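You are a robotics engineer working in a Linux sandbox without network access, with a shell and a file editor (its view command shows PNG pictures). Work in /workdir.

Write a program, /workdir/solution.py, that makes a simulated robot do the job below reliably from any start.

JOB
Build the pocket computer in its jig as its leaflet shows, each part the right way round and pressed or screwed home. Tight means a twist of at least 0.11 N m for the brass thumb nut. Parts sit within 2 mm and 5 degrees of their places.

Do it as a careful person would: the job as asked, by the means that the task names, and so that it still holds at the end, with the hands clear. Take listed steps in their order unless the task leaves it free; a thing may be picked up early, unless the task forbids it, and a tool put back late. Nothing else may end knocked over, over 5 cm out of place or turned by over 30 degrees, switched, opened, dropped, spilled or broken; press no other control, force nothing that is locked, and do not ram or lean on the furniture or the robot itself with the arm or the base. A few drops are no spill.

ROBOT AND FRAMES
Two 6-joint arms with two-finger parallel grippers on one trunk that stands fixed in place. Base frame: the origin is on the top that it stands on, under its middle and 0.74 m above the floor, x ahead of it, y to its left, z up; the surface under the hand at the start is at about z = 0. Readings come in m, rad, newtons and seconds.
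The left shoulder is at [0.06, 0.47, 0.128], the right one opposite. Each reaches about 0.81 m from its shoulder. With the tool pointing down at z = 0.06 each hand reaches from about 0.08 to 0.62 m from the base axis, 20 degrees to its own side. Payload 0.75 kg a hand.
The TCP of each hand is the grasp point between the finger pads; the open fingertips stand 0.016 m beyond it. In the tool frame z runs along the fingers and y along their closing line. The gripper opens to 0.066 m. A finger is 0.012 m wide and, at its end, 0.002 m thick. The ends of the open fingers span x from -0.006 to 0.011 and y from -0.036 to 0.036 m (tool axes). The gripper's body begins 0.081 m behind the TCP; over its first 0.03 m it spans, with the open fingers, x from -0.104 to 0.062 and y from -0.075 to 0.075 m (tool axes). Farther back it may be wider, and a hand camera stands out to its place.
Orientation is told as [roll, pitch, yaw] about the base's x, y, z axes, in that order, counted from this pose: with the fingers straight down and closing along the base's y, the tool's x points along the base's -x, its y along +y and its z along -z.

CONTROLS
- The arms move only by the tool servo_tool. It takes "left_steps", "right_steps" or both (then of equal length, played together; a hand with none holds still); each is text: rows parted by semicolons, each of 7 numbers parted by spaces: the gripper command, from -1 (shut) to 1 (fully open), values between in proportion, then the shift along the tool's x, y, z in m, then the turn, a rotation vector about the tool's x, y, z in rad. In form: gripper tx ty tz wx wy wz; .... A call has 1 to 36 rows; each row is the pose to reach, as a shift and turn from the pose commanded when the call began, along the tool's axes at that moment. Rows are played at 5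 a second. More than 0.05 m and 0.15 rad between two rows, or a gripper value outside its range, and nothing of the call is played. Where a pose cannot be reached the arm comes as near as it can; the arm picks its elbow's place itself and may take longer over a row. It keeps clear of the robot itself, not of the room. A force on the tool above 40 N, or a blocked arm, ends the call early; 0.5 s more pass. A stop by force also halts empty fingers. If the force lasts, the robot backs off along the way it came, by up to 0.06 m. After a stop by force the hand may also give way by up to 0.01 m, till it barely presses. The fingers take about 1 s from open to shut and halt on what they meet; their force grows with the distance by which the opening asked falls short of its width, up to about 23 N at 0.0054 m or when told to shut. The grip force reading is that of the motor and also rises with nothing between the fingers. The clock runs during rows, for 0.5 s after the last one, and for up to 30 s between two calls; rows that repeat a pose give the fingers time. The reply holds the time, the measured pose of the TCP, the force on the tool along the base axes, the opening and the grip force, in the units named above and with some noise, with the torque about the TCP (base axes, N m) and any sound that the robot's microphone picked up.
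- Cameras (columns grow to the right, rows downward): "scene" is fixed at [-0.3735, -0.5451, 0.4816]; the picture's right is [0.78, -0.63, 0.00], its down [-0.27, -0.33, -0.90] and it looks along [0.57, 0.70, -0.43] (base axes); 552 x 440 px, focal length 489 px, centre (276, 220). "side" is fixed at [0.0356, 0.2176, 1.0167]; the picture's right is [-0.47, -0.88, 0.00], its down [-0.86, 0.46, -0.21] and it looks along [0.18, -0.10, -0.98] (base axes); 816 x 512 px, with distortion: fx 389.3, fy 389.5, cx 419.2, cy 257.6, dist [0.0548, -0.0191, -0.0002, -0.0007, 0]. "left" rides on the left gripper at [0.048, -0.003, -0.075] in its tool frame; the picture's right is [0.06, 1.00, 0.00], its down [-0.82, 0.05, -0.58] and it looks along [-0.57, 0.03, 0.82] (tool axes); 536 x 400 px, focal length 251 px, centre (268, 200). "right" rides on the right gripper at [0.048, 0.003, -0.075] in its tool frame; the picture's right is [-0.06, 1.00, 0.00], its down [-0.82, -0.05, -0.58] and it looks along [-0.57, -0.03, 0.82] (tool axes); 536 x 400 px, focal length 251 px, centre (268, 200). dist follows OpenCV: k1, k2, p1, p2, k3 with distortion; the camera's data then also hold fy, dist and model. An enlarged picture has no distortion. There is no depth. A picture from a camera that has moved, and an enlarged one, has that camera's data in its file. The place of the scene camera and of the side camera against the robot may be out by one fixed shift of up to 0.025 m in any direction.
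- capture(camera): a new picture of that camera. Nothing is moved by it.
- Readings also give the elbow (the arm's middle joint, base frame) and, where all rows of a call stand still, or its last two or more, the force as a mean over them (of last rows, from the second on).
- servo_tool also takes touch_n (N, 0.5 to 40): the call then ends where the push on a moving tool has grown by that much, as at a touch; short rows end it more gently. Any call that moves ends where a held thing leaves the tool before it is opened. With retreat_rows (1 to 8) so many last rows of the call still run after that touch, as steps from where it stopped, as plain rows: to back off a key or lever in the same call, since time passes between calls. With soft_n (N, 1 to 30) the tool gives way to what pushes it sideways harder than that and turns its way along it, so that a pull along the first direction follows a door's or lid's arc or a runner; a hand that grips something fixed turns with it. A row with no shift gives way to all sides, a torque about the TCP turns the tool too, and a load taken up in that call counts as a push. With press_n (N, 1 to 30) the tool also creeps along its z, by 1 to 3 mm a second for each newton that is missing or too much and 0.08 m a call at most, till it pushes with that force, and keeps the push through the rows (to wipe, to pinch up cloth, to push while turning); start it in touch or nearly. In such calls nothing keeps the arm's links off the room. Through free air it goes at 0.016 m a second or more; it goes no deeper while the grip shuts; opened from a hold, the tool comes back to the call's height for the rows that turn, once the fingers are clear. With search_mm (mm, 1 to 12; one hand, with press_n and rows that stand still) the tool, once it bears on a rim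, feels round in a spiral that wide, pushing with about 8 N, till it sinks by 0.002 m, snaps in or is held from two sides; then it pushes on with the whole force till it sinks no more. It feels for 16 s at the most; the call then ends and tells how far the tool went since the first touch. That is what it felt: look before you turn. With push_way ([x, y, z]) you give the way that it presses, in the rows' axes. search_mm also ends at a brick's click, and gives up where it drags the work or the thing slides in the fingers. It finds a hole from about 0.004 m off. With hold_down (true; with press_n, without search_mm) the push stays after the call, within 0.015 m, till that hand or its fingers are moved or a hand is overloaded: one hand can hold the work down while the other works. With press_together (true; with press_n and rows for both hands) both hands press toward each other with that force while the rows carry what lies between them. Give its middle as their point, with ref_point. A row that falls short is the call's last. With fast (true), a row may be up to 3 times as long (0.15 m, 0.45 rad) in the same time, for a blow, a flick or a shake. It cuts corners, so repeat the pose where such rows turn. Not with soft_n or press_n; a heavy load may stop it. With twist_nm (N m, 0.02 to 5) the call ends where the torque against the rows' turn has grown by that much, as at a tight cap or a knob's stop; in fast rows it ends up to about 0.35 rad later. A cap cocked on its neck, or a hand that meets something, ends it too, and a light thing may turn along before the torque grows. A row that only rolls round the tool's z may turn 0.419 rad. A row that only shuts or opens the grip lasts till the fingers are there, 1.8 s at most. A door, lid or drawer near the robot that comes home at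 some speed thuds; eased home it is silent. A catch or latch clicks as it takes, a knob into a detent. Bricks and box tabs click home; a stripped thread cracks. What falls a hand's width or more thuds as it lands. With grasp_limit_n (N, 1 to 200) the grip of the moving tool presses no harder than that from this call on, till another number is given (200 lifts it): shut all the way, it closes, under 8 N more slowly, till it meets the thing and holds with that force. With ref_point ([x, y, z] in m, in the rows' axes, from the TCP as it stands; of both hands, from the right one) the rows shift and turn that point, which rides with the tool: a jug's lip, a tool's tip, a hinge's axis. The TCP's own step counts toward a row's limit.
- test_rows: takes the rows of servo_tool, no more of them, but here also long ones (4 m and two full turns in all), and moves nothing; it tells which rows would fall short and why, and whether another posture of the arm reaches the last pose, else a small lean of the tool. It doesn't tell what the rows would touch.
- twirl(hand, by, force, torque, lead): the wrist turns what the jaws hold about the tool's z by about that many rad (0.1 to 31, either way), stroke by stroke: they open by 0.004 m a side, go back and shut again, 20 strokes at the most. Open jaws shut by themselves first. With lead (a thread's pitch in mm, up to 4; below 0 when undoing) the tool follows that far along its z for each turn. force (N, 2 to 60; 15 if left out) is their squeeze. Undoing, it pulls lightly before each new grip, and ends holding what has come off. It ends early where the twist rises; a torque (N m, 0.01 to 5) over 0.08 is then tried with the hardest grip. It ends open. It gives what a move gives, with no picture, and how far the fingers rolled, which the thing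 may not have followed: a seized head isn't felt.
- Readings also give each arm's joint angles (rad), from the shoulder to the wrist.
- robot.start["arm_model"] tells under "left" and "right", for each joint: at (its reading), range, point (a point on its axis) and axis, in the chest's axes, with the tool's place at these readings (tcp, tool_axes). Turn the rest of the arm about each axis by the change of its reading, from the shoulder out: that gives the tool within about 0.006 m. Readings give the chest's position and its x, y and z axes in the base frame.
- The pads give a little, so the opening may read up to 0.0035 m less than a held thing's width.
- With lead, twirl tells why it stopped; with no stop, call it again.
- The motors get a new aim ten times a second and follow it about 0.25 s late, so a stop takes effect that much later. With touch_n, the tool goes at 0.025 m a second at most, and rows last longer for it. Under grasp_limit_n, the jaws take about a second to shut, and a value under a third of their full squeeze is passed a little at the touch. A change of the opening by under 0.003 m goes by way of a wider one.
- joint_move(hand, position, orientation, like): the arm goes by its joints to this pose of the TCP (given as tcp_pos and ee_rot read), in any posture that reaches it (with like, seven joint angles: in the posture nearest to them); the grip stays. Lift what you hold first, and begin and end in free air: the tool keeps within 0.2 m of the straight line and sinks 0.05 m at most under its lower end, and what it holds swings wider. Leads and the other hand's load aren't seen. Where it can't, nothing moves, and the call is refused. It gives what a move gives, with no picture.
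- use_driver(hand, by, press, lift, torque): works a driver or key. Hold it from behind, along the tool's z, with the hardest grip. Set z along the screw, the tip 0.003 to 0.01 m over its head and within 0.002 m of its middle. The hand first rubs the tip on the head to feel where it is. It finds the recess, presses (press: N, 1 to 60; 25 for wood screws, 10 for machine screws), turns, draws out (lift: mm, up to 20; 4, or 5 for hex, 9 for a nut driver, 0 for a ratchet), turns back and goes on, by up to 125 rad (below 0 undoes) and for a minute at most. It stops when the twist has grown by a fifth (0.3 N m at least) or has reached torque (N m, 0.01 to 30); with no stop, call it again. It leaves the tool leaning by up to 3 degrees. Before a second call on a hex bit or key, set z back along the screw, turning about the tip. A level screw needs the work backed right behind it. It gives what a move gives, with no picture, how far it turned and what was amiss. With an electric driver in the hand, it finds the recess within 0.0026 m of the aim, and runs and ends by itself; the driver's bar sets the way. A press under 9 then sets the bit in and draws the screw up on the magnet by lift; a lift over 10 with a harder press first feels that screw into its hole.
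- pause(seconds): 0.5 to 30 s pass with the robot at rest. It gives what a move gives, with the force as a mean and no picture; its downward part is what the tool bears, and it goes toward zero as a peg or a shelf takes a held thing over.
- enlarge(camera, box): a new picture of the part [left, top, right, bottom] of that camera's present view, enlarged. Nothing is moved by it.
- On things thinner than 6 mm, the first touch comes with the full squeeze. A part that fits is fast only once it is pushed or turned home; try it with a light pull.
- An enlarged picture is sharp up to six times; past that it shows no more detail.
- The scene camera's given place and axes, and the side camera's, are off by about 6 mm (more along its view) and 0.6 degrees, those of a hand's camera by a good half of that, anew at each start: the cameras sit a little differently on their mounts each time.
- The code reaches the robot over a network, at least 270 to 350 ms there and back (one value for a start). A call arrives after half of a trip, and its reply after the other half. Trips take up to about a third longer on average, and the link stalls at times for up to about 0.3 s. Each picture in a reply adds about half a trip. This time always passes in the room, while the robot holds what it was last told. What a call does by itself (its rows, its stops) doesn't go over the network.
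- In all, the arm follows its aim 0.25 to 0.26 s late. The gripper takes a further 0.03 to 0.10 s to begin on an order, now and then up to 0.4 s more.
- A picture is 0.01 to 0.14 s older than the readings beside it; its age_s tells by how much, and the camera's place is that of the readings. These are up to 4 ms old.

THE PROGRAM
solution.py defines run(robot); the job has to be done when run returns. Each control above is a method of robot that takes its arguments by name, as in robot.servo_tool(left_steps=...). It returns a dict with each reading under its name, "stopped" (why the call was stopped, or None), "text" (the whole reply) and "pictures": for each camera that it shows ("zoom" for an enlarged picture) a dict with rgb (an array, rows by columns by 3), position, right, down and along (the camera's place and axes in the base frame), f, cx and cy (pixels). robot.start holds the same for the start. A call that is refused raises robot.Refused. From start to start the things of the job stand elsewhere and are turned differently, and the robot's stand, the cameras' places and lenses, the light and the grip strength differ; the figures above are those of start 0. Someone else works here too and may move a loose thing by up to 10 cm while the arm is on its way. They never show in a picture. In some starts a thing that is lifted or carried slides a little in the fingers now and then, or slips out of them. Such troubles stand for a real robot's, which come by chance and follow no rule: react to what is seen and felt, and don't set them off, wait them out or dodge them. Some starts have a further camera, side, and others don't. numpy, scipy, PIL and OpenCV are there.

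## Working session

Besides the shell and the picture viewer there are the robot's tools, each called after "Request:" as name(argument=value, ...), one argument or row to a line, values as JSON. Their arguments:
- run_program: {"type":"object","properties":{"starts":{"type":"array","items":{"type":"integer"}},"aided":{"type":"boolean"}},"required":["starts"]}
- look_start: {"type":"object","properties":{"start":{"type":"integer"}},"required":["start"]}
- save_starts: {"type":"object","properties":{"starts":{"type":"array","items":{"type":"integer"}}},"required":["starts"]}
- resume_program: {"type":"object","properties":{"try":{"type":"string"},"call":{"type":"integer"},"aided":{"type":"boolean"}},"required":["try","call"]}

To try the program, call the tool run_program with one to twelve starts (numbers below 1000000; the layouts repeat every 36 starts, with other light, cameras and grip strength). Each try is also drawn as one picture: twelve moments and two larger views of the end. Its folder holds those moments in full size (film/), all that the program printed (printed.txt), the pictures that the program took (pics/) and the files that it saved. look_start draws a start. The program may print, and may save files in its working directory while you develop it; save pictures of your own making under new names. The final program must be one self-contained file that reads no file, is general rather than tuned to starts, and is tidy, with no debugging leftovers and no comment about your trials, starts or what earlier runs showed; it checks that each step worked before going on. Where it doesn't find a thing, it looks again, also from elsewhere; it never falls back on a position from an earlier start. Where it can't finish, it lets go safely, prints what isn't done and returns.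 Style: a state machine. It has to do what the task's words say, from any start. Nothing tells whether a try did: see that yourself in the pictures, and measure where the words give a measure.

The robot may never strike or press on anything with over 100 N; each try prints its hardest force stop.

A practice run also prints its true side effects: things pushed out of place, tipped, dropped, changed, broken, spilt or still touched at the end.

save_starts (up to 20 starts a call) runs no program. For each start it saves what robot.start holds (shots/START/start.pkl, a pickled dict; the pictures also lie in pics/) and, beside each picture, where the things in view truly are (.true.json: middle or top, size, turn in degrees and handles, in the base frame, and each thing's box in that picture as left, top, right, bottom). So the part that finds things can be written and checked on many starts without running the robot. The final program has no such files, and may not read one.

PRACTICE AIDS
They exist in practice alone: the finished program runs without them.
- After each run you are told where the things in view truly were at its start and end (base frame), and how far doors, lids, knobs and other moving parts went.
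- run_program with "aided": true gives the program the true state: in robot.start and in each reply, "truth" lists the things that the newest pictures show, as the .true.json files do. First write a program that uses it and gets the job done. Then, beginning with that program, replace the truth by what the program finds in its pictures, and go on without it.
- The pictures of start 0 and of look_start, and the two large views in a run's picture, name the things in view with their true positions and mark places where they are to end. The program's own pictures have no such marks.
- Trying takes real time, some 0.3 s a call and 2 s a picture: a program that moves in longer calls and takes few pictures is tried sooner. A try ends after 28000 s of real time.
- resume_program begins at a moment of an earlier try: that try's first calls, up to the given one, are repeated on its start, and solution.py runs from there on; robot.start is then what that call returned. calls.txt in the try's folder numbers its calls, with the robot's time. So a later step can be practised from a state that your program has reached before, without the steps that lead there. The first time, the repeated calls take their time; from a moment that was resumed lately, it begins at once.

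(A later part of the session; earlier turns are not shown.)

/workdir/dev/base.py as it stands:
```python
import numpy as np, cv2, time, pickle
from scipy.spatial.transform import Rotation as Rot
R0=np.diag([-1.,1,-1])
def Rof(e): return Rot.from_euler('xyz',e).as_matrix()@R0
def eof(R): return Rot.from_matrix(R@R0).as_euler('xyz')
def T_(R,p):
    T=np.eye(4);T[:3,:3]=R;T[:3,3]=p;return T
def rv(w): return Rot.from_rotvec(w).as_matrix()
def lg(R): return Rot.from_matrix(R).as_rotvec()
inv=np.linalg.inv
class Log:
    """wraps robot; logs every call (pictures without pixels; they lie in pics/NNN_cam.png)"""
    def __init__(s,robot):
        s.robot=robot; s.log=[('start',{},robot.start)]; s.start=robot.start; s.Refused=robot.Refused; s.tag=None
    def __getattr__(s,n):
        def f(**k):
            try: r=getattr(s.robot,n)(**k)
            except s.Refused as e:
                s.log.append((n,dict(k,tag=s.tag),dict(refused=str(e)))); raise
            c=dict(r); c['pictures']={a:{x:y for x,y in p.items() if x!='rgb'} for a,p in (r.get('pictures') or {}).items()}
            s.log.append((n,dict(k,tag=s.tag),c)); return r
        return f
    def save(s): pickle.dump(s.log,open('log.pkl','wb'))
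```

```bash
cd /workdir/dev; cat handling.py job.py harness.py
```

```text
from planner import *

# ---------------------------------------------------------------------------- taking and placing

AIMS = np.array([(0, 0), (0, 0), (0, 1), (0, -1), (1, 0), (-1, 0), (0, 0), (1, 1.5), (-1, -1.5), (-1, 1.5), (1, -1.5)]) * MM
PRESS_FORCES = (7, 10, 14, 18, 23, 28)
STROKE = 2.7            # the wrist turns a nut from minus this angle to plus this angle
NUT_GRIP = 5            # N


class Handler(Planner):
    """Handles one part at a time, as its planned move says."""

    def __init__(self, robot):
        super().__init__(robot)
        self.part, self.move, self.arm = None, None, self.arms[0]
        self.in_hand, self.as_gripped = None, None      # the held part's pose in the tool's frame, now and at first
        self.jig_surveyed, self.jig_rehearsed = None, None

    # -- short moves

    def go(self, tool, pace=1.0):
        """Moves the tool along a short, straight way."""
        arm = self.arm
        arm.commanded()
        way = pose_step(inv(arm.tool()) @ tool)
        if norm(way[:3]) < 0.008 and norm(way[3:]) < 5 * DEG:
            waypoints = [arm.trim(tool)]
        else:
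            count = 1 + int(norm(way[:3]) / 0.025)
            waypoints = [arm.reach(arm.tool() @ step_pose(way * (k + 1) / count)) for k in range(count)]
        if any(posture is None for posture in waypoints):
            raise Setback(f"a place is out of the {arm.hand} arm's reach")
        arm.glide(waypoints, pace)

    def rise(self, height):
        """Lifts the fingertips to a height."""
        missing = height - self.arm.tip()[2]
        if missing > 0.003:
            self.go(raised(self.arm.tool(), missing))

    def withdraw(self):
        """Takes the loosened fingers up and out of the work, and opens them."""
        self.rise(self.arm.tip()[2] + 0.012)
        self.arm.ask_opening(OPEN)
        self.rise(max(CARRY_HEIGHT + 0.01, self.arm.tip()[2] + 0.005))

    def bear_down(self, tool, force):
        """Pushes down, keeping to the plumb line through a pose. Gives how far the fingertips sank."""
        arm = self.arm
        before = arm.tip()[2]
        arm.push(arm.trim(raised(tool, before - apply(tool, FINGERTIP)[2])), force)
        note("push", force, offset(tool, arm.tool()), arm)
        return before - arm.tip()[2]

    def lower(self, tool):
        """Lets the hand down towards a pose in short steps, until something stops it or a catch snaps."""
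        stalls = 0
        for _ in range(16):
            stalls = stalls + 1 if self.bear_down(tool, 4 + 3 * stalls) < 0.7 * MM else 0
            if stalls == 2 or self.arm.latched or self.arm.tip()[2] < apply(tool, FINGERTIP)[2] - 0.006:
                break

    # -- taking

    def follow(self, shift_mm, turn_deg):
        """Looks at the loose part, which must be near where it was last seen."""
        part, view = self.part, self.arm.look()
        doubt = part.doubt + camera_doubt(inv(view.place) @ part.place, shift_mm, turn_deg)
        found = self.examine(view, part, part.place, doubt)
        note("follow", part.name, found, offset(part.place, view.place @ found.place), view, part)
        if found.score < 0.42:
            raise Setback(f"the {part.name} is not where it was")
        self.adopt(view, part, found)

    def approach(self):
        """Brings the open fingers round the part, looking at it again on the way."""
        arm, part, hold = self.arm, self.part, self.move.hold
        part.place, part.doubt, arm.latched = self.move.source, part.play, False
        grounded = hold.grounded and part.place[2, 3] < 0.006
        arm.ask_opening(OPEN)
        self.travel(arm, arm.reach(raised(part.place @ hold.tool, CARRY_HEIGHT + 0.005 - part.place[2, 3] / 2)))
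        self.follow(1, 0.2)
        arm.ask_opening(hold.opening)
        self.go(raised(part.place @ hold.tool, part.shape.high[2] + 0.006))
        self.follow(0.5, 0.2)
        for attempt in range(4):
            self.go(raised(part.place @ hold.tool, 0.003 * grounded), 1.0 if attempt else 0.5)
            if grounded:
                self.feel_bench()
            self.follow((0.3, 0.3, 0.1), 0.1)
            miss = offset(part.place @ hold.tool, arm.tool())
            note("take miss", miss)
            if (abs(miss) < (1.3 + 20 * part.pattern.radius, 2, 1.2, 2, 2, 2.5)).all():
                break

    def feel_bench(self):
        """Sets the fingertips on the bench, which tells the part's height better than a picture does."""
        arm, part = self.arm, self.part
        tool = part.place @ self.move.hold.tool
        self.lower(tool)
        arm.relax()
        error = arm.tip()[2] - apply(tool, FINGERTIP)[2]
        note("felt", error / MM, arm.tip()[2] / MM)
        if abs(error) > 0.005:
            raise Setback(f"the fingers did not come down beside the {part.name}")
        part.place, part.doubt = raised(part.place, error), spread((1.5, 1.5, 0.1), (0.3, 0.3, 1))

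    def grip(self):
        arm, part = self.arm, self.part
        before = inv(arm.tool()) @ part.place
        arm.squeeze()
        note("closed", arm.opening / MM)
        if not self.holding():
            raise Setback(f"the fingers did not close on the {part.name}")
        view, tilt = arm.look(), self.wobble()
        found = self.examine(view, part, arm.tool() @ before, spread((1.2, 1.2, 0.4), (tilt, tilt, 2)))
        note("gripped", part.name, found, offset(arm.tool() @ before, view.place @ found.place), view, part)
        self.in_hand = self.as_gripped = arm.mount() @ found.place if found.score > 0.4 else before
        part.place = None

    def holding(self):
        return -0.004 < self.arm.opening - self.move.hold.width < 0.0015

    def wobble(self):
        """By how many degrees the part may tilt in the fingers; on a small one that cannot be seen."""
        return 2.0 if self.part.pattern.radius > 0.022 else 0.5

    def held_place(self):
        return self.arm.tool() @ self.in_hand

    def watch_load(self):
        """Looks how the part sits in the fingers, where it may have slid. Gives the picture."""
        arm, part = self.arm, self.part
        if not self.holding():
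            raise Setback(f"the {part.name} slipped out of the fingers")
        view, tilt = arm.look(), self.wobble()
        prior = arm.tool() @ self.as_gripped
        found, moved = (self.examine(view, part, prior, doubt)
                        for doubt in (spread((0.3, 0.3, 1.5), (tilt, tilt, 0.5)), spread(2.5, 2.5 * tilt)))
        note("held", part.name, moved, found, offset(prior, view.place @ found.place), view, part)
        if moved.support > found.support + 0.15 and moved.score > 0.4:
            note("MOVED", offset(prior, view.place @ moved.place))
            self.in_hand = self.as_gripped = arm.mount() @ moved.place
        elif found.score > 0.35:
            self.in_hand = arm.mount() @ found.place
        return view

    def carry(self, place):
        """Lifts the part and takes it over a place."""
        arm = self.arm
        self.rise(arm.tip()[2] + CARRY_HEIGHT - self.held_place()[2, 3])
        goal = arm.reach(raised(place, CARRY_HEIGHT - place[2, 3]) @ inv(self.in_hand))
        self.travel(arm, goal, apply(self.in_hand, self.part.shape.corners))

    def let_go(self):
        self.arm.relax()
        self.part.place, self.in_hand = self.held_place(), None
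        self.arm.set_opening(self.move.hold.opening - 0.003)
        self.withdraw()

    def set_down(self, spot):
        self.carry(spot)
        self.watch_load()
        self.go(raised(spot, 0.006) @ inv(self.in_hand), 0.5)
        self.lower(spot @ inv(self.in_hand))
        self.let_go()

    # -- building in

    def rehearse(self):
        """Looks at the seat with an empty hand, from the posture in which the part will hide much of it."""
        arm, part = self.arm, self.part
        seat = self.seat_of(part)
        arm.ask_opening(OPEN)
        self.travel(arm, arm.reach(raised(seat @ self.move.hold.tool, CARRY_HEIGHT + 0.005 - seat[2, 3] / 2)))
        view = arm.look()
        loose = [(part.shape, part.place)]
        self.jig_rehearsed = self.sight_assembly(view, self.jig_surveyed, 1.2, 0.4, loose)
        if self.jig_rehearsed is None:
            raise Setback("the work does not look as it should")
        self.jig.place = self.jig_rehearsed
        self.sight_base(view, self.jig.place, part.base)

    def watch_work(self):
        """Looks at the held part and the work together. Gives the part's pose as seen from its seat."""
        view = self.watch_load()
        seen = self.sight_assembly(view, self.jig_rehearsed, 0.4, 0.15, [(self.part.shape, self.held_place())])
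        self.jig.place = self.jig_rehearsed if seen is None else seen
        note("misfit", offset(self.seat_of(self.part), self.held_place()))
        return inv(self.seat_of(self.part)) @ self.held_place()

    def over_seat(self, aim, height=0.0):
        return self.seat_of(self.part) @ flat_pose(*aim, height) @ inv(self.in_hand)

    def entered(self, place):
        """Whether the part, at a place, has found its way into its seat."""
        part = self.part
        misfit = inv(self.seat_of(part)) @ place
        twist = abs((yaw_of(misfit) + part.period / 2) % part.period - part.period / 2)
        return (norm(misfit[:2, 3]) < 0.002 and misfit[2, 3] < part.entry and (twist < 3 * DEG or part.spin == 5)
                and (misfit[0, 0] if part.spin == 3 else misfit[2, 2]) > math.cos(5 * DEG))

    def bring(self):
        """Carries the part to just over its seat."""
        part = self.part
        self.carry(self.seat_of(part) @ flat_pose(0, part.aside))
        self.watch_work()
        self.go(self.over_seat((0, part.aside), part.rim + 0.004))
        self.watch_work()

    def align(self, aim):
        part = self.part
        for _ in range(4):
            self.go(self.over_seat(aim, part.rim + 0.0025))
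            astray = apply(self.watch_work(), part.shape.corners) - part.shape.corners
            if norm(astray[:, :2] - aim, axis=1).max() < 0.7 * MM + 0.003 * part.pattern.radius:
                break

    def seat(self, aim):
        """Lowers the part and presses it if it has a catch. False if it is not home."""
        arm, part = self.arm, self.part
        self.lower(self.over_seat(aim))
        if not arm.latched:
            self.watch_work()
        if part.fastening != SNAP:
            return self.entered(self.held_place())
        for force in PRESS_FORCES:
            for _ in range(3):
                if arm.latched or (inv(self.seat_of(part)) @ self.held_place())[2, 3] > part.entry:
                    return arm.latched
                if self.bear_down(self.over_seat(aim), force) < 0.7 * MM:
                    break
        return arm.latched

    def insert(self):
        """Puts the held part into its seat; where it lands on the rim, it is lifted and aimed anew."""
        if not self.entered(self.held_place()):
            self.bring()
        elif self.seat(AIMS[0]):
            return
        for aim in AIMS:
            self.align(aim)
            if self.seat(aim):
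                return
            note("PECK failed", aim / MM)
            self.rise(self.arm.tip()[2] + 0.004)
        raise Setback(f"the {self.part.name} does not go into its seat")

    def inspect(self):
        """Looks at the part that was let go, and counts it as built in if it sits in its seat."""
        part, view = self.part, self.arm.look()
        seen = self.sight_assembly(view, self.jig_rehearsed, 0.8, 0.3, [(part.shape, self.seat_of(part))])
        self.jig.place = self.jig_rehearsed if seen is None else seen
        seat = self.seat_of(part)
        found = self.examine(view, part, seat, spread((1.5, 1.5, 1), (self.wobble(), self.wobble(), 2)))
        miss = offset(seat, view.place @ found.place)
        note("INSPECT", part.name, found, miss, self.arm.latched, view, part)
        if found.score < 0.42 or norm(miss[:2]) > 1.8 or miss[2] > 2.2 or norm(miss[3:]) > 4:
            raise Setback(f"the {part.name} does not sit in its seat")
        if part.fastening == SNAP and not self.arm.latched:
            raise Setback(f"the {part.name} has come loose")
        part.place, part.built_in = None, part.home() @ flat_pose(*miss[:2] * MM, 0, miss[5] * DEG)
        self.rebuild()

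    # -- thumb nuts

    def straddle_nut(self):
        """Sets the fingers upright round the nut, with their tips clear of the frame."""
        arm, seat = self.arm, self.seat_of(self.part)
        for _ in range(5):
            tool = upright(*seat[:2, 3], seat[2, 3] + 0.0045 + FINGERTIP[2], yaw_of(arm.tool()) - math.pi)
            miss = (apply(arm.tool(), FINGERTIP * UP) - apply(tool, FINGERTIP * UP)) / MM
            note("straddle", miss)
            if norm(miss[:2]) < 1.0 and abs(miss[2]) < 1.6:
                return
            self.go(tool)
        if norm(miss[:2]) > 2.5 or abs(miss[2]) > 3:
            raise Setback("the fingers cannot be set round the nut")

    def loosen_fingers(self):
        self.arm.relax()
        self.in_hand = None
        self.arm.set_opening(self.move.hold.opening)

    def regrip(self, force):
        """Lets go of the nut, turns the wrist back and grips it again."""
        self.loosen_fingers()
        self.straddle_nut()
        self.arm.roll(-STROKE)
        self.straddle_nut()
        self.arm.squeeze(force)
        if not self.holding():
            raise Setback("the fingers did not close on the nut")

    def screw(self):
        self.part.place = self.seat_of(self.part)
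        raise NotImplementedError
from enum import Enum, auto

from handling import *

# ---------------------------------------------------------------------------- the job

SETBACKS_ALLOWED = 7        # for each part


class State(Enum):
    CALIBRATE = auto()
    SURVEY = auto()
    NEXT_PART = auto()
    FIND = auto()
    PLAN = auto()
    TAKE = auto()
    RELAY = auto()
    INSERT = auto()
    SCREW = auto()
    INSPECT = auto()
    RECOVER = auto()
    GIVE_UP = auto()
    FINISH = auto()
    DONE = auto()


class Job(Handler):
    """The state machine. Each state is a method that gives the next state or raises a Setback."""

    def __init__(self, robot):
        super().__init__(robot)
        self.views, self.setbacks, self.trouble = [], 0, None

    def run(self, state=State.CALIBRATE):
        while state is not State.DONE:
            note("STATE", state, self.part and self.part.name)
            try:
                state = getattr(self, "on_" + state.name.lower())()
            except Setback as setback:
                note("SETBACK", setback)
                self.setbacks, self.trouble = self.setbacks + 1, self.trouble if state is State.GIVE_UP else setback
                if state is State.FINISH:
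                    state = State.DONE
                elif state is State.GIVE_UP:
                    state = State.FINISH
                else:
                    state = State.RECOVER if self.setbacks <= SETBACKS_ALLOWED else State.GIVE_UP
        missing = [part.name for part in self.parts if part.built_in is None]
        print(f"Not done: {', '.join(missing)} ({self.trouble})." if missing else "The pocket computer is built.")

    def on_calibrate(self):
        for arm in self.arms:
            self.arm = arm
            self.learn_arm(arm)
            self.views += self.survey(arm)
        self.find_leaflet(self.views)
        self.jig_surveyed = self.jig.place
        self.take_stock()
        return State.NEXT_PART

    def on_survey(self):
        self.views = [view for arm in self.arms for view in self.survey(arm)]
        self.take_stock()
        if self.part.place is None:
            raise Setback(f"the {self.part.name} was not found")
        return State.PLAN

    def take_stock(self):
        """Finds all loose parts in the survey's pictures, the large ones first."""
        loose = [part for part in self.parts if part.built_in is None]
        for part in loose:
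            part.place = None
        for part in sorted(loose, key=lambda part: -part.pattern.radius):
            self.discover(part, self.views)

    def on_next_part(self):
        self.part, self.setbacks = next((part for part in self.parts if part.built_in is None), None), 0
        if self.part is None:
            return State.FINISH
        return State.SURVEY if self.part.place is None else State.PLAN

    def on_find(self):
        """Looks for the part round where it was last known, from two heights."""
        part, last = self.part, self.part.place
        if last is None:
            return State.SURVEY
        part.place = None
        arms = sorted(self.arms, key=lambda arm: norm(last[:2, 3] - arm.chain.points[0, :2]))
        for arm, distance, yaw in ((arms[0], 0.22, 0), (arms[0], 0.33, 0), (arms[1], 0.26, 60 * DEG)):
            self.arm = arm
            view = self.look_at(arm, last[:3, 3] * (1, 1, 0), distance, yaw)
            if view is None:
                continue
            fallen_first = norm(last[:2, 3] - self.jig.place[:2, 3]) < 0.12
            searches = [lambda: self.discover(part, [view]), lambda: self.discover_fallen(part, view, last)]
            if any(search() for search in (searches[::-1] if fallen_first else searches)):
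                return State.PLAN
        return State.SURVEY

    def on_plan(self):
        self.jig.place = self.jig_surveyed
        self.move = self.plan(self.part, self.views)
        if self.move.relay:
            self.arm = self.move.arm
            view = self.look_at(self.arm, self.move.target[:3, 3], 0.3)
            self.move = self.plan(self.part, self.views if view is None else [view])
        self.arm = self.move.arm
        note("plan", self.arm.hand, self.move.hold.tilt, self.move.cost, self.move.relay, self.move.source[:3, 3] / MM, self.move.target[:3, 3] / MM)
        if not self.move.relay:
            self.rehearse()
            if self.part.fastening == THREAD and self.entered(self.part.place):
                return State.SCREW
        return State.TAKE

    def on_take(self):
        self.approach()
        self.grip()
        return State.RELAY if self.move.relay else State.INSERT

    def on_relay(self):
        self.set_down(self.move.target)
        self.setbacks += 0.5
        return State.PLAN if self.setbacks <= SETBACKS_ALLOWED else State.GIVE_UP

    def on_insert(self):
        self.insert()
        if self.part.fastening == THREAD:
            return State.SCREW
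        self.let_go()
        return State.INSPECT

    def on_screw(self):
        self.screw()
        self.loosen_fingers()
        self.withdraw()
        return State.INSPECT

    def on_inspect(self):
        self.inspect()
        return State.NEXT_PART

    def on_recover(self):
        self.empty_hand()
        if self.jig_surveyed is None:
            return State.CALIBRATE
        self.jig.place = self.jig_surveyed
        return State.FIND

    def empty_hand(self):
        """Puts down what the hand still holds, and takes the hand out of the work."""
        arm = self.arm
        arm.order(arm.robot.pause, seconds=0.5)
        if self.in_hand is not None and self.holding() and not arm.latched:
            spots = self.free_spots(self.part, self.views, arm, arm)
            spot = next((spot for _, spot in spots if self.take_cost(arm, self.part, self.move.hold, spot) < 1), None)
            if spot is not None:
                self.set_down(spot)
                return
            self.lower(arm.tool() @ flat_pose(0, 0, arm.tip()[2]))
        if self.in_hand is not None:
            self.part.place, self.in_hand = self.held_place(), None
        arm.set_opening(arm.opening + 0.007)
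        self.withdraw()

    def on_give_up(self):
        self.empty_hand()
        return State.FINISH

    def on_finish(self):
        for arm in self.arms:
            if arm.tool()[1, 3] * arm.side < 0.34:
                self.park(arm)
        return State.DONE


def run(robot):
    Job(robot).run()
"""dev only: logging, overlays, checkpoints"""
import copy,sys,os,pickle,time,glob,traceback
from base import Log
from job import *
from tools import draw,save
np.set_printoptions(precision=2,suppress=True,linewidth=200)
class H:
    out=None; robot=None; B=None; n=0; pics=True; ck=(State.PLAN,State.INSERT,State.SCREW,State.RECOVER)
def fmt(w):
    if isinstance(w,Arm):
        r=w.reply; return f"F{np.array(r.get(w.hand+'_mean force',r[w.hand+'_force'])).round(0)} Mz {r[w.hand+'_moment'][2]} w{w.opening/MM:.1f}"
    if isinstance(w,Fit): return f"[{getattr(w,'score',0):.2f} s{w.support:.2f} n{w.count} l{getattr(w,'like',0):.2f} v{getattr(w,'shown',0):.2f} f{getattr(w,'facing',0):.1f}]"
    if isinstance(w,(float,np.floating)): return f'{w:.2f}'
    return str(w)
def note(*words):
    words=list(words); tag=''
    if len(words)>2 and isinstance(words[-2],View):
        what=words.pop(); view=words.pop()
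        if H.pics:
            if isinstance(what,Part): f=[w for w in words if isinstance(w,Fit)][-1]; what=(what.shape,f.place,H.B.scenery(view,what))
            H.n+=1; tag=f' o{H.n:03d}'; os.makedirs('ov',exist_ok=True)
            cv2.imwrite(f'ov/{H.n:03d}.jpg',draw(view,[what[:2]],2,what[2])[:,:,::-1],[1,88])
    if words[0]=='STATE' and words[1] in H.ck: checkpoint(words[1])
    print(f'#{len(H.robot.log)-1+H.base}',*map(fmt,words),tag,file=H.out,flush=True)
def say(arm,tag=''):
    r=arm.reply; h=arm.hand
    note(tag,'F',np.array(r.get(h+'_mean force',r[h+'_force'])),'M',np.array(r[h+'_moment']),'w',arm.opening/MM,'|',r['stopped'],'|',extra(r))
def extra(r):
    return ' / '.join(l for l in r['text'].split('\n') if l and not l.startswith(('left_','right_','time_s','chest')))
def truth(name=None):
    for c in H.robot.log[::-1]:
        T=c[2].get('truth')
        if T: break
    else: return
    if isinstance(T,dict): T=T.get('things',T)
    note('truth',[(t['name'][-8:],t['centre'],t['yaw'],t['tilt']) for t in T if t['name']==name])
def checkpoint(state):
    B=H.B; views=B.views
    for a in B.arms: a.robot=None
    os.makedirs('ck',exist_ok=True); n=len(H.robot.log)-1+H.base
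    if views and getattr(H,'saved',None) is not views:
        H.saved=views; H.vfile=os.path.abspath(f'ck/views{n}.pkl'); 
        small=[]
        for v in views:
            w=copy.copy(v); w.rgb=v.rgb.astype(np.float16); w.image=None; small.append(w)
        pickle.dump(small,open(H.vfile,'wb'))
    B.views=getattr(H,'vfile',None); cls=B.__class__; B.__class__=Job
    pickle.dump((n,state,B),open(f'ck/{n}.pkl','wb'))
    B.views=views; B.__class__=cls
    for a in B.arms: a.robot=H.robot
def play(robot,cls=Job,prepare=None):
    """fresh start, or the state checkpointed at the moment resumed"""
    H.robot=robot=Log(robot); H.out=open('out.txt','w'); H.base=0
    for m in list(sys.modules.values()):
        if getattr(m,'note',None) is not None and '/workdir/dev' in (getattr(m,'__file__','') or '') and m.__name__!='harness': m.note=note
    try:
        if not os.path.exists('/workdir/resume.txt'): B,state=cls(robot),State.CALIBRATE
        else:
            H.base,state,B=pickle.load(open(open('/workdir/resume.txt').read().strip(),'rb'))
            B.__class__=cls; H.vfile=B.views; B.views=H.saved=pickle.load(open(B.views,'rb'))
            for v in B.views: v.rgb=v.rgb.astype(np.float32); v.image=v.rgb@OPPONENT.T
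            for a in B.arms: a.robot=robot
            for p,q in zip([B.shell]+B.parts,kit()):
                for k,v in q.__dict__.items():
                    if k not in('place','doubt','built_in','base'): setattr(p,k,v)
            B.rebuild()
        H.B=B
        if prepare: state=prepare(B,state) or state
        B.run(state)
    except Exception: note(traceback.format_exc()); print('CRASH')
    finally: note('END cpu',time.process_time()); H.robot.save(); H.out.close()
```

```bash
cd /workdir/dev; cat parts.py seeing.py planner.py
```

```text
from bench import *

# ---------------------------------------------------------------------------- the parts and their seats

LOOSE, SNAP, THREAD = "loose", "snap", "thread"
ANY_WAY = 15 * DEG


class Hold:
    """A way to hold a part: the tool's pose in the part's frame, and the width between the fingers."""

    def __init__(self, height, yaw, width, tilt, tip):
        rotation = turn((0, tilt * DEG, 0)) @ TOOL_DOWN
        self.tool = (flat_pose(0, 0, (height + 5 * math.sin(abs(tilt) * DEG)) * MM, yaw * DEG)
                     @ pose(rotation, -rotation @ tip))
        self.width, self.tilt, self.cost = width * MM, tilt, (tilt / 12) ** 2
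        self.opening = min(self.width + 0.010, OPEN)
        self.grounded = height == 0


class Part(Thing):
    """A part of the computer. Lengths are in mm.

    It rests on `base`, at the place `seat` in the jig. It is still free at the height `rim` above its seat, has
    found its way in below the height `entry`, and comes down `aside` to pass what stands next to the seat.
    Each grip is the height of the fingertips on it, the yaw of the tool, and the width there."""

    def __init__(self, name, shape, base, seat, fastening=LOOSE, rim=0.0, entry=0.0, aside=0.0, grips=(),
                 period=2 * math.pi, repeat=0.0):
        super().__init__(name, shape, period)
        self.base, self.seat, self.fastening = base, flat_pose(*np.array(seat) * MM), fastening
        self.rim, self.entry, self.aside, self.repeat = rim * MM, entry * MM, aside * MM, repeat * MM
        tip = FINGERTIP * (fastening != THREAD, 1, 1)
        self.holds = [Hold(height, yaw + flip, width, tilt, tip) for height, yaw, width in grips
                      for flip in (0, 180) for tilt in (0, 10, -10, 20, -20, 30, -30)]
        self.spin = 5 if period == ANY_WAY else None        # the turn that cannot be seen, as an index into a step
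        self.play = spread((5, 5, 3), (0.7, 0.7, 4))        # how far it may be from where it was seen from afar
        self.built_in, self.doubt = None, None

    def narrowed(self, doubt):
        """A covariance without the turn that cannot be seen on a round part."""
        doubt = doubt.copy()
        if self.spin is not None:
            doubt[self.spin], doubt[:, self.spin], doubt[self.spin, self.spin] = 0, 0, 1e-10
        return doubt

    def turns(self):
        """The turns that leave the part as it is."""
        return [flat_pose(0, 0, 0, yaw) for yaw in np.arange(0, 6.28, self.period)]

    def home(self):
        """Its seat in the jig, as its base really lies."""
        return self.base.built_in @ inv(self.base.seat) @ self.seat

    def rests_on(self, other):
        return self is other or (self.base is not None and self.base.rests_on(other))


def kit():
    """The back shell, and after it the parts in the leaflet's order."""
    shell = Part("back shell", shell_shape(), None, (0, 0, 0))
    shell.built_in = shell.seat
    board = Part("main board", board_shape(), shell, (0, 30, 12.9), LOOSE, 7.5, 2, grips=[(0, 0, 50)])
    processor = Part("processor module", processor_shape(), board, (-28, 27, 14.9), SNAP, 3, 5, grips=[(1.5, 90, 44)])
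    sink = Part("copper heat sink", sink_shape(), board, (-28, 27, 21.7), SNAP, 3, 5,
                grips=[(1.5, 0, 28), (1.5, 90, 28)], period=90 * DEG)
    speaker = Part("round speaker", speaker_shape(), board, (30, 27, 14.9), LOOSE, 4, 1.8, grips=[(6, 90, 28)],
                   period=ANY_WAY)
    cells = [Part("lithium cell", cell_shape(), shell, (x, -33, 10.9), SNAP, 15.5, 11, grips=[(3.5, 0, 18)])
             for x in (-28, 28)]
    for cell in cells:
        cell.spin, cell.play = 3, spread((5, 5, 4), (0, 8, 5))
    frame = Part("middle frame", frame_shape(), shell, (0, 0, 8.9), LOOSE, 15, 1.8, grips=[(17, 0, 16)])
    nuts = [Part("brass thumb nut", nut_shape(), shell, (x, 0, 31.9), THREAD, 9.5, 6.8, grips=[(0, 0, 15)],
                 period=ANY_WAY) for x in STUDS]
    screen = Part("screen unit", screen_shape(), frame, (0, 36, 27.9), SNAP, 4.5, 6, 3, [(7, 0, 56)])
    keyboard = Part("keyboard unit", keyboard_shape(), frame, (0, -36, 27.1), SNAP, 5, 6, -3, [(7.3, 0, 56)],
                    repeat=11.12)
    return [shell, board, processor, sink, speaker, *cells, frame, *nuts, screen, keyboard]
from parts import *

# ---------------------------------------------------------------------------- keeping track of the parts

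WORK_AREA = np.array([(-0.12, -0.52), (0.64, 0.52)])
LEAFLET_SLOPE = np.array([0, 0.5, 0.866])


def ruling(views, places):
    """How clearly the leaflet's thin printed lines show, for each of its possible places."""
    rows = [(x, 0, 0) + LEAFLET_SLOPE * h for h in (6, 93, 180, 267) for x in np.linspace(-190, 190, 20)]
    columns = [(x, 0, 0) + LEAFLET_SLOPE * h for x in np.linspace(-201, 201, 5) for h in np.linspace(15, 260, 16)]
    points = np.array(rows + columns) * MM
    across = np.array([LEAFLET_SLOPE] * len(rows) + [(1, 0, 0)] * len(columns)) * 4 * MM
    total = np.zeros(len(places))
    for view in views:
        grey = np.log(cv2.GaussianBlur(view.image[..., 0], (0, 0), 0.7).clip(1) + 10)
        grey[cv2.resize(hidden_pixels(view, [view.fingers]), view.size) > 0] = 0
        grey[[0, -1]], grey[:, [0, -1]] = 0, 0
        seen = inv(view.place) @ places
        rotations, shifts = seen[:, :3, :3].transpose(0, 2, 1), seen[:, None, :3, 3]
        left, line, right = (sample(grey, view.project((points + k * across) @ rotations + shifts))[..., 0]
                             for k in (-1, 0, 1))
        darker, lighter = np.minimum(left, right), np.maximum(left, right)
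        total += ((np.clip(darker - line, 0, 0.04) - np.clip(line - lighter, 0, 0.04)) * (darker > 4.9)).sum(1)
    return total / 0.04


def merged(parts, frame=np.eye(4)):
    """The solids of built-in parts, in a frame that is given in the jig's."""
    return [solid.moved(inv(frame) @ part.built_in) for part in parts for solid in part.shape.solids]


class Lookout(Bench):
    """Finds the parts and follows them from picture to picture."""

    def __init__(self, robot):
        super().__init__(robot)
        self.shell, *self.parts = kit()
        self.plate, self.rack = jig_shape(), rack_shape()
        self.rebuild()

    def built(self):
        return [part for part in [self.shell] + self.parts if part.built_in is not None]

    def rebuild(self):
        self.assembly = Shape(self.plate.solids + merged(self.built()))

    def bodies(self, without=None):
        """The shapes and places of all that is known to lie on the bench."""
        bodies = [(self.assembly, self.jig.place), (self.rack, self.jig.place)]
        bodies += [(part.shape, part.place) for part in self.parts if part.place is not None and part is not without]
        return bodies + [(self.leaflet.shape, self.leaflet.place)] * (self.leaflet.place is not None)

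    def scenery(self, view, without=None):
        return [(shape, inv(view.place) @ place) for shape, place in self.bodies(without)] + [view.fingers]

    def find_leaflet(self, views):
        def best(place, xs, ys, yaws, count=1):
            places = np.array([place @ flat_pose(x * MM, y * MM, 0, yaw * DEG) for x in xs for y in ys for yaw in yaws])
            scores = ruling(views, places)
            return [(scores[k], places[k]) for k in np.argsort(-scores)[:count]]

        rough = best(self.jig.place, [0], range(130, 330, 2), np.arange(-12, 12.1, 0.75), 6)
        _, place = max((best(place, range(-220, 220, 2), [0], [0])[0] for _, place in rough), key=lambda c: c[0])
        score, place = best(place, range(-6, 7, 2), range(-8, 9, 2), np.arange(-2, 2.1, 0.5))[0]
        self.leaflet.score = score  # dev
        if score > 60:
            self.leaflet.place = place

    # -- loose parts

    def rate(self, view, part, found, others):
        """Gives a fit its score for the part being there, from 0 to 1."""
        like, shown = likeness(view, part.shape, found.place, others)
        side = facing(view, part.shape, found.place, others)
        found.like, found.shown, found.facing = like, shown, side  # dev
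        found.score = math.sqrt(found.support * like) * min(1.0, shown / 0.25, found.count / 10) * (0.8 + 0.2 * side)
        return found

    def examine(self, view, part, place, doubt):
        """Fits a part near a place. Rows of like features are also tried one feature further on."""
        others, doubt = self.scenery(view, part), part.narrowed(doubt)
        fits = [fit([view], part.shape, inv(view.place) @ place, doubt, others)]
        if part.repeat and doubt[0, 0] > (0.2 * part.repeat) ** 2:
            starts = [fits[0].place @ flat_pose(side * part.repeat, 0) for side in SIDES]
            fits += [refine([view], part.shape, start, start, doubt, others) for start in starts]
        return max((self.rate(view, part, found, others) for found in fits), key=lambda found: found.score)

    def adopt(self, view, part, found):
        part.place, part.doubt = view.place @ found.place, 4 * found.covariance + spread(0.05, 0.01)

    def adopt_best(self, part, guesses, doubt):
        """Tries guesses [(view, place)] both ways round. False if the part is at none of them."""
        results = [(self.examine(view, part, place @ flat_pose(0, 0, 0, flip), doubt), view)
                   for view, place in guesses for flip in ((0, math.pi) if part.period > math.pi else (0,))]
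        found, view = max(results, key=lambda result: result[0].score, default=(None, None))
        if found is None:
            return False
        note("discover", part.name, found, (view.place @ found.place)[:3, 3] / MM, view, part)
        if found.score > 0.6:
            self.adopt(view, part, found)
        return found.score > 0.6

    def discover(self, part, views):
        """Searches pictures for a part that lies on the bench."""
        candidates = []
        for view in views:
            hidden = hidden_pixels(view, [body for body in self.scenery(view, part) if body[0] is not self.rack])
            reach = 0.06 + 0.6 * view.place[2, 3]
            low = np.maximum(view.place[:2, 3] - reach, WORK_AREA[0])
            high = np.minimum(view.place[:2, 3] + reach, WORK_AREA[1])
            if (low < high).all():
                candidates += [(score, view, place) for score, place in part.pattern.matches(view, hidden, low, high, 2)]
        taken = [other.place[:2, 3] for other in self.parts if other is not part and other.place is not None]
        candidates = [c for c in candidates if all(norm(c[2][:2, 3] - spot) > 0.014 for spot in taken)]
        return self.adopt_best(part, [c[1:] for c in sorted(candidates, key=lambda c: -c[0])[:5]], part.play)

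    def discover_fallen(self, part, view, last):
        """Searches a picture for a part that may lie askew on other things, near the pose where it was lost."""
        hidden, (x, y, z) = hidden_pixels(view, [view.fingers]), last[:3, 3]
        levels = np.arange(0.002, min(z + 0.008, 0.05), 0.008)
        matches = [match for level in levels
                   for match in part.pattern.matches(view, hidden, last[:2, 3] - 0.08, last[:2, 3] + 0.08, 2, level)]
        places = [flat_pose(x, y, level, yaw_of(last)) for level in levels]
        places += [place for _, place in sorted(matches, key=lambda match: -match[0])[:8]]
        twins = [self.jig.place @ other.built_in for other in self.built() if other.name == part.name]
        twins += [other.place for other in self.parts if other.name == part.name and other.place is not None]
        places = [place for place in places if all(norm(place[:2, 3] - twin[:2, 3]) > 0.014 for twin in twins)]
        return self.adopt_best(part, [(view, place) for place in places], spread(4, (9, 9, 6)))

    # -- the assembly

    def sight_assembly(self, view, expected, shift_mm, turn_deg, load=()):
        """Where a picture shows the jig with all that is built in; None if it does not."""
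        prior = inv(view.place) @ expected
        others = [view.fingers] + [(shape, inv(view.place) @ place) for shape, place in load]
        found = fit([view], self.assembly, prior, camera_doubt(prior, shift_mm, turn_deg), others)
        note("jig", found, offset(expected, view.place @ found.place), view, (self.assembly, found.place, others))
        return view.place @ found.place if found.support > 0.55 else None

    def sight_base(self, view, jig, base):
        """Follows the little that a built-in part, with all that rests on it, has shifted in the jig."""
        riders = [part for part in self.built() if part.rests_on(base)]
        rest = Shape(self.plate.solids + merged([part for part in self.built() if part not in riders]))
        shape, seen = Shape(merged(riders, base.built_in)), inv(view.place) @ jig
        prior = seen @ base.built_in
        found = fit([view], shape, prior, spread((0.6, 0.6, 0.01), (0.01, 0.01, 0.4)), [view.fingers, (rest, seen)])
        note("base", base.name, found, offset(prior, found.place), view, (shape, found.place, [view.fingers, (rest, seen)]))
        if found.support > 0.6:
            change = inv(seen) @ found.place @ inv(base.built_in)
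            for part in riders:
                part.built_in = change @ part.built_in
            self.rebuild()
from seeing import *

# ---------------------------------------------------------------------------- choosing hand and hold

CARRY_HEIGHT = 0.06
RELAY_COST = 2.5


class Move:
    """One hand's way of taking a part to its seat or, as a relay, to a spot on the bench."""

    def __init__(self, arm, hold, source, target, cost, relay=False):
        self.arm, self.hold, self.source, self.target, self.cost, self.relay = arm, hold, source, target, cost, relay


def finger_points(opening):
    """Points on the outside of both fingers, in the tool's frame."""
    return np.array([(x, side * (opening / MM / 2 + y), 16 - h) for side in SIDES for h in (0, 4, 8, 14, 20, 28, 40)
                     for x in (-1.3 - 0.35 * h, 3.7, 8.7 + 0.19 * h) for y in (0, 1.7 + 0.465 * h)]) * MM


class Planner(Lookout):

    def reach_cost(self, arm, hold, place):
        """How awkward it is for an arm to hold a part at a place and to lift it from there."""
        tool = place @ hold.tool
        posture = arm.solve(tool)
        above = None if posture is None else arm.solve(raised(tool, CARRY_HEIGHT + 0.015 - place[2, 3]))
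        if above is None or max(abs(posture[5]), abs(above[5])) > 2.9:
            return math.inf
        room = min(self.clearance(arm, each, hold.opening) for each in (posture, above))
        if room < -0.004:
            return math.inf
        return (max(0.02 - room, 0) / 0.008) ** 2 + (max(0.8 - above[2], 0) / 0.25) ** 2

    def crowd_cost(self, part, hold, place):
        """How near the open fingers come to the part's neighbours."""
        points = apply(place @ hold.tool, finger_points(hold.opening))
        gap = min(shape.distance(apply(inv(at), points), 0.005) for shape, at in self.bodies(part))
        return ((0.005 - gap) / 0.002) ** 2

    def take_cost(self, arm, part, hold, place):
        cost = self.reach_cost(arm, hold, place)
        return cost + self.crowd_cost(part, hold, place) if cost < math.inf else cost

    def seat_of(self, part):
        return self.jig.place @ part.home()

    def takes(self, part, arm, hold, place):
        """The cheapest way of taking a part that lies at a place with a hold: its cost and the part's pose."""
        return min(((self.take_cost(arm, part, hold, place @ twist), place @ twist) for twist in part.turns()),
                   key=lambda option: option[0])

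    def plan(self, part, views):
        """The next move of a part: to its seat, or else to a free spot from which it can go there."""
        seat = self.seat_of(part)
        endings = [(hold.cost + self.reach_cost(arm, hold, seat), arm, hold) for arm in self.arms for hold in part.holds
                   if part.fastening != THREAD or not hold.tilt]
        endings = sorted((ending for ending in endings if ending[0] < math.inf), key=lambda ending: ending[0])
        best = Move(None, None, None, None, math.inf)
        for cost, arm, hold in endings:
            if cost < best.cost:
                take, source = self.takes(part, arm, hold, part.place)
                if cost + take < best.cost:
                    best = Move(arm, hold, source, seat, cost + take)
        if best.cost > RELAY_COST + endings[0][0]:
            best = self.plan_relay(part, endings, views, best)
        if best.arm is None:
            raise Setback(f"no hand can take the {part.name}")
        return best

    def plan_relay(self, part, endings, views, best):
        starts = []
        for arm in self.arms:
            for hold in part.holds:
                cost, source = self.takes(part, arm, hold, part.place)
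                starts.append((cost + 0.3 * hold.cost, arm, hold, source))
        starts = sorted((start for start in starts if start[0] < math.inf), key=lambda start: start[0])[:6]
        if not starts:
            return best
        floor = RELAY_COST + starts[0][0] + endings[0][0]
        for spot_cost, spot in self.free_spots(part, views, starts[0][1], endings[0][1]):
            if floor + spot_cost > best.cost - 0.2:
                break
            first = min(((cost + self.take_cost(arm, part, hold, spot), arm, hold, source)
                         for cost, arm, hold, source in starts), key=lambda option: option[0])
            if first[0] < math.inf:
                second = min(cost + self.take_cost(arm, part, hold, spot) for cost, arm, hold in endings[:6])
                total = RELAY_COST + spot_cost + first[0] + second
                if total < best.cost:
                    best = Move(*first[1:], spot, total, relay=True)
        return best

    def free_spots(self, part, views, giver, taker, count=150):
        """Poses on the bench where a part would lie clear of everything, those in easy reach first."""
        cell = 0.004
        x, y = np.meshgrid(*[np.arange(low, high, cell) for low, high in WORK_AREA.T])
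        floor = np.dstack([x, y, np.zeros_like(x)])
        bare = np.zeros(x.shape, bool)
        for view in views:
            seen = apply(inv(view.place), floor)
            pixels = view.project(seen)
            shade = shades(sample(view.rgb, pixels))
            bare |= (view.shows(pixels) & (norm(seen, axis=2) < 1.35 * view.place[2, 3]) & (shade[..., 0] > 4.95)
                     & (norm(shade[..., 1:], axis=2) < 0.08))
        bare = bare.astype(np.uint8)
        for shape, place in self.bodies(part):
            outline = cv2.convexHull(np.rint((apply(place, shape.corners)[:, :2] - WORK_AREA[0]) / cell).astype(np.int32))
            cv2.fillConvexPoly(bare, outline, 0)
        cv2.circle(bare, np.rint(-WORK_AREA[0] / cell).astype(int).tolist(), int(0.05 / cell), 0, -1)
        room = cv2.distanceTransform(bare, cv2.DIST_L2, 5) * cell
        footprint = np.array([(a, b, 0) for a in np.linspace(part.shape.low[0], part.shape.high[0], 9)
                              for b in np.linspace(part.shape.low[1], part.shape.high[1], 7)])
        centres = floor[::3, ::3][room[::3, ::3] > 0.015]
        stretch = np.max([norm(centres[:, :2] - arm.chain.points[0, :2], axis=1) for arm in (giver, taker)], 0)
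        spots = []
        for yaw in np.arange(12) * 30 * DEG:
            points = centres[:, None] + apply(flat_pose(0, 0, 0, yaw), footprint)
            gap = sample(room, (points[..., :2] - WORK_AREA[0]) / cell)[..., 0].min(1)
            cost = (np.maximum(0.025 - gap, 0) / 0.012) ** 2 + (np.maximum(stretch - 0.5, 0) / 0.08) ** 2
            spots += [(c, flat_pose(*centre, yaw)) for c, centre in zip(cost[gap > 0.007], centres[gap > 0.007])]
        np.random.default_rng(0).shuffle(spots)
        return sorted(spots, key=lambda spot: spot[0])[:count]
```

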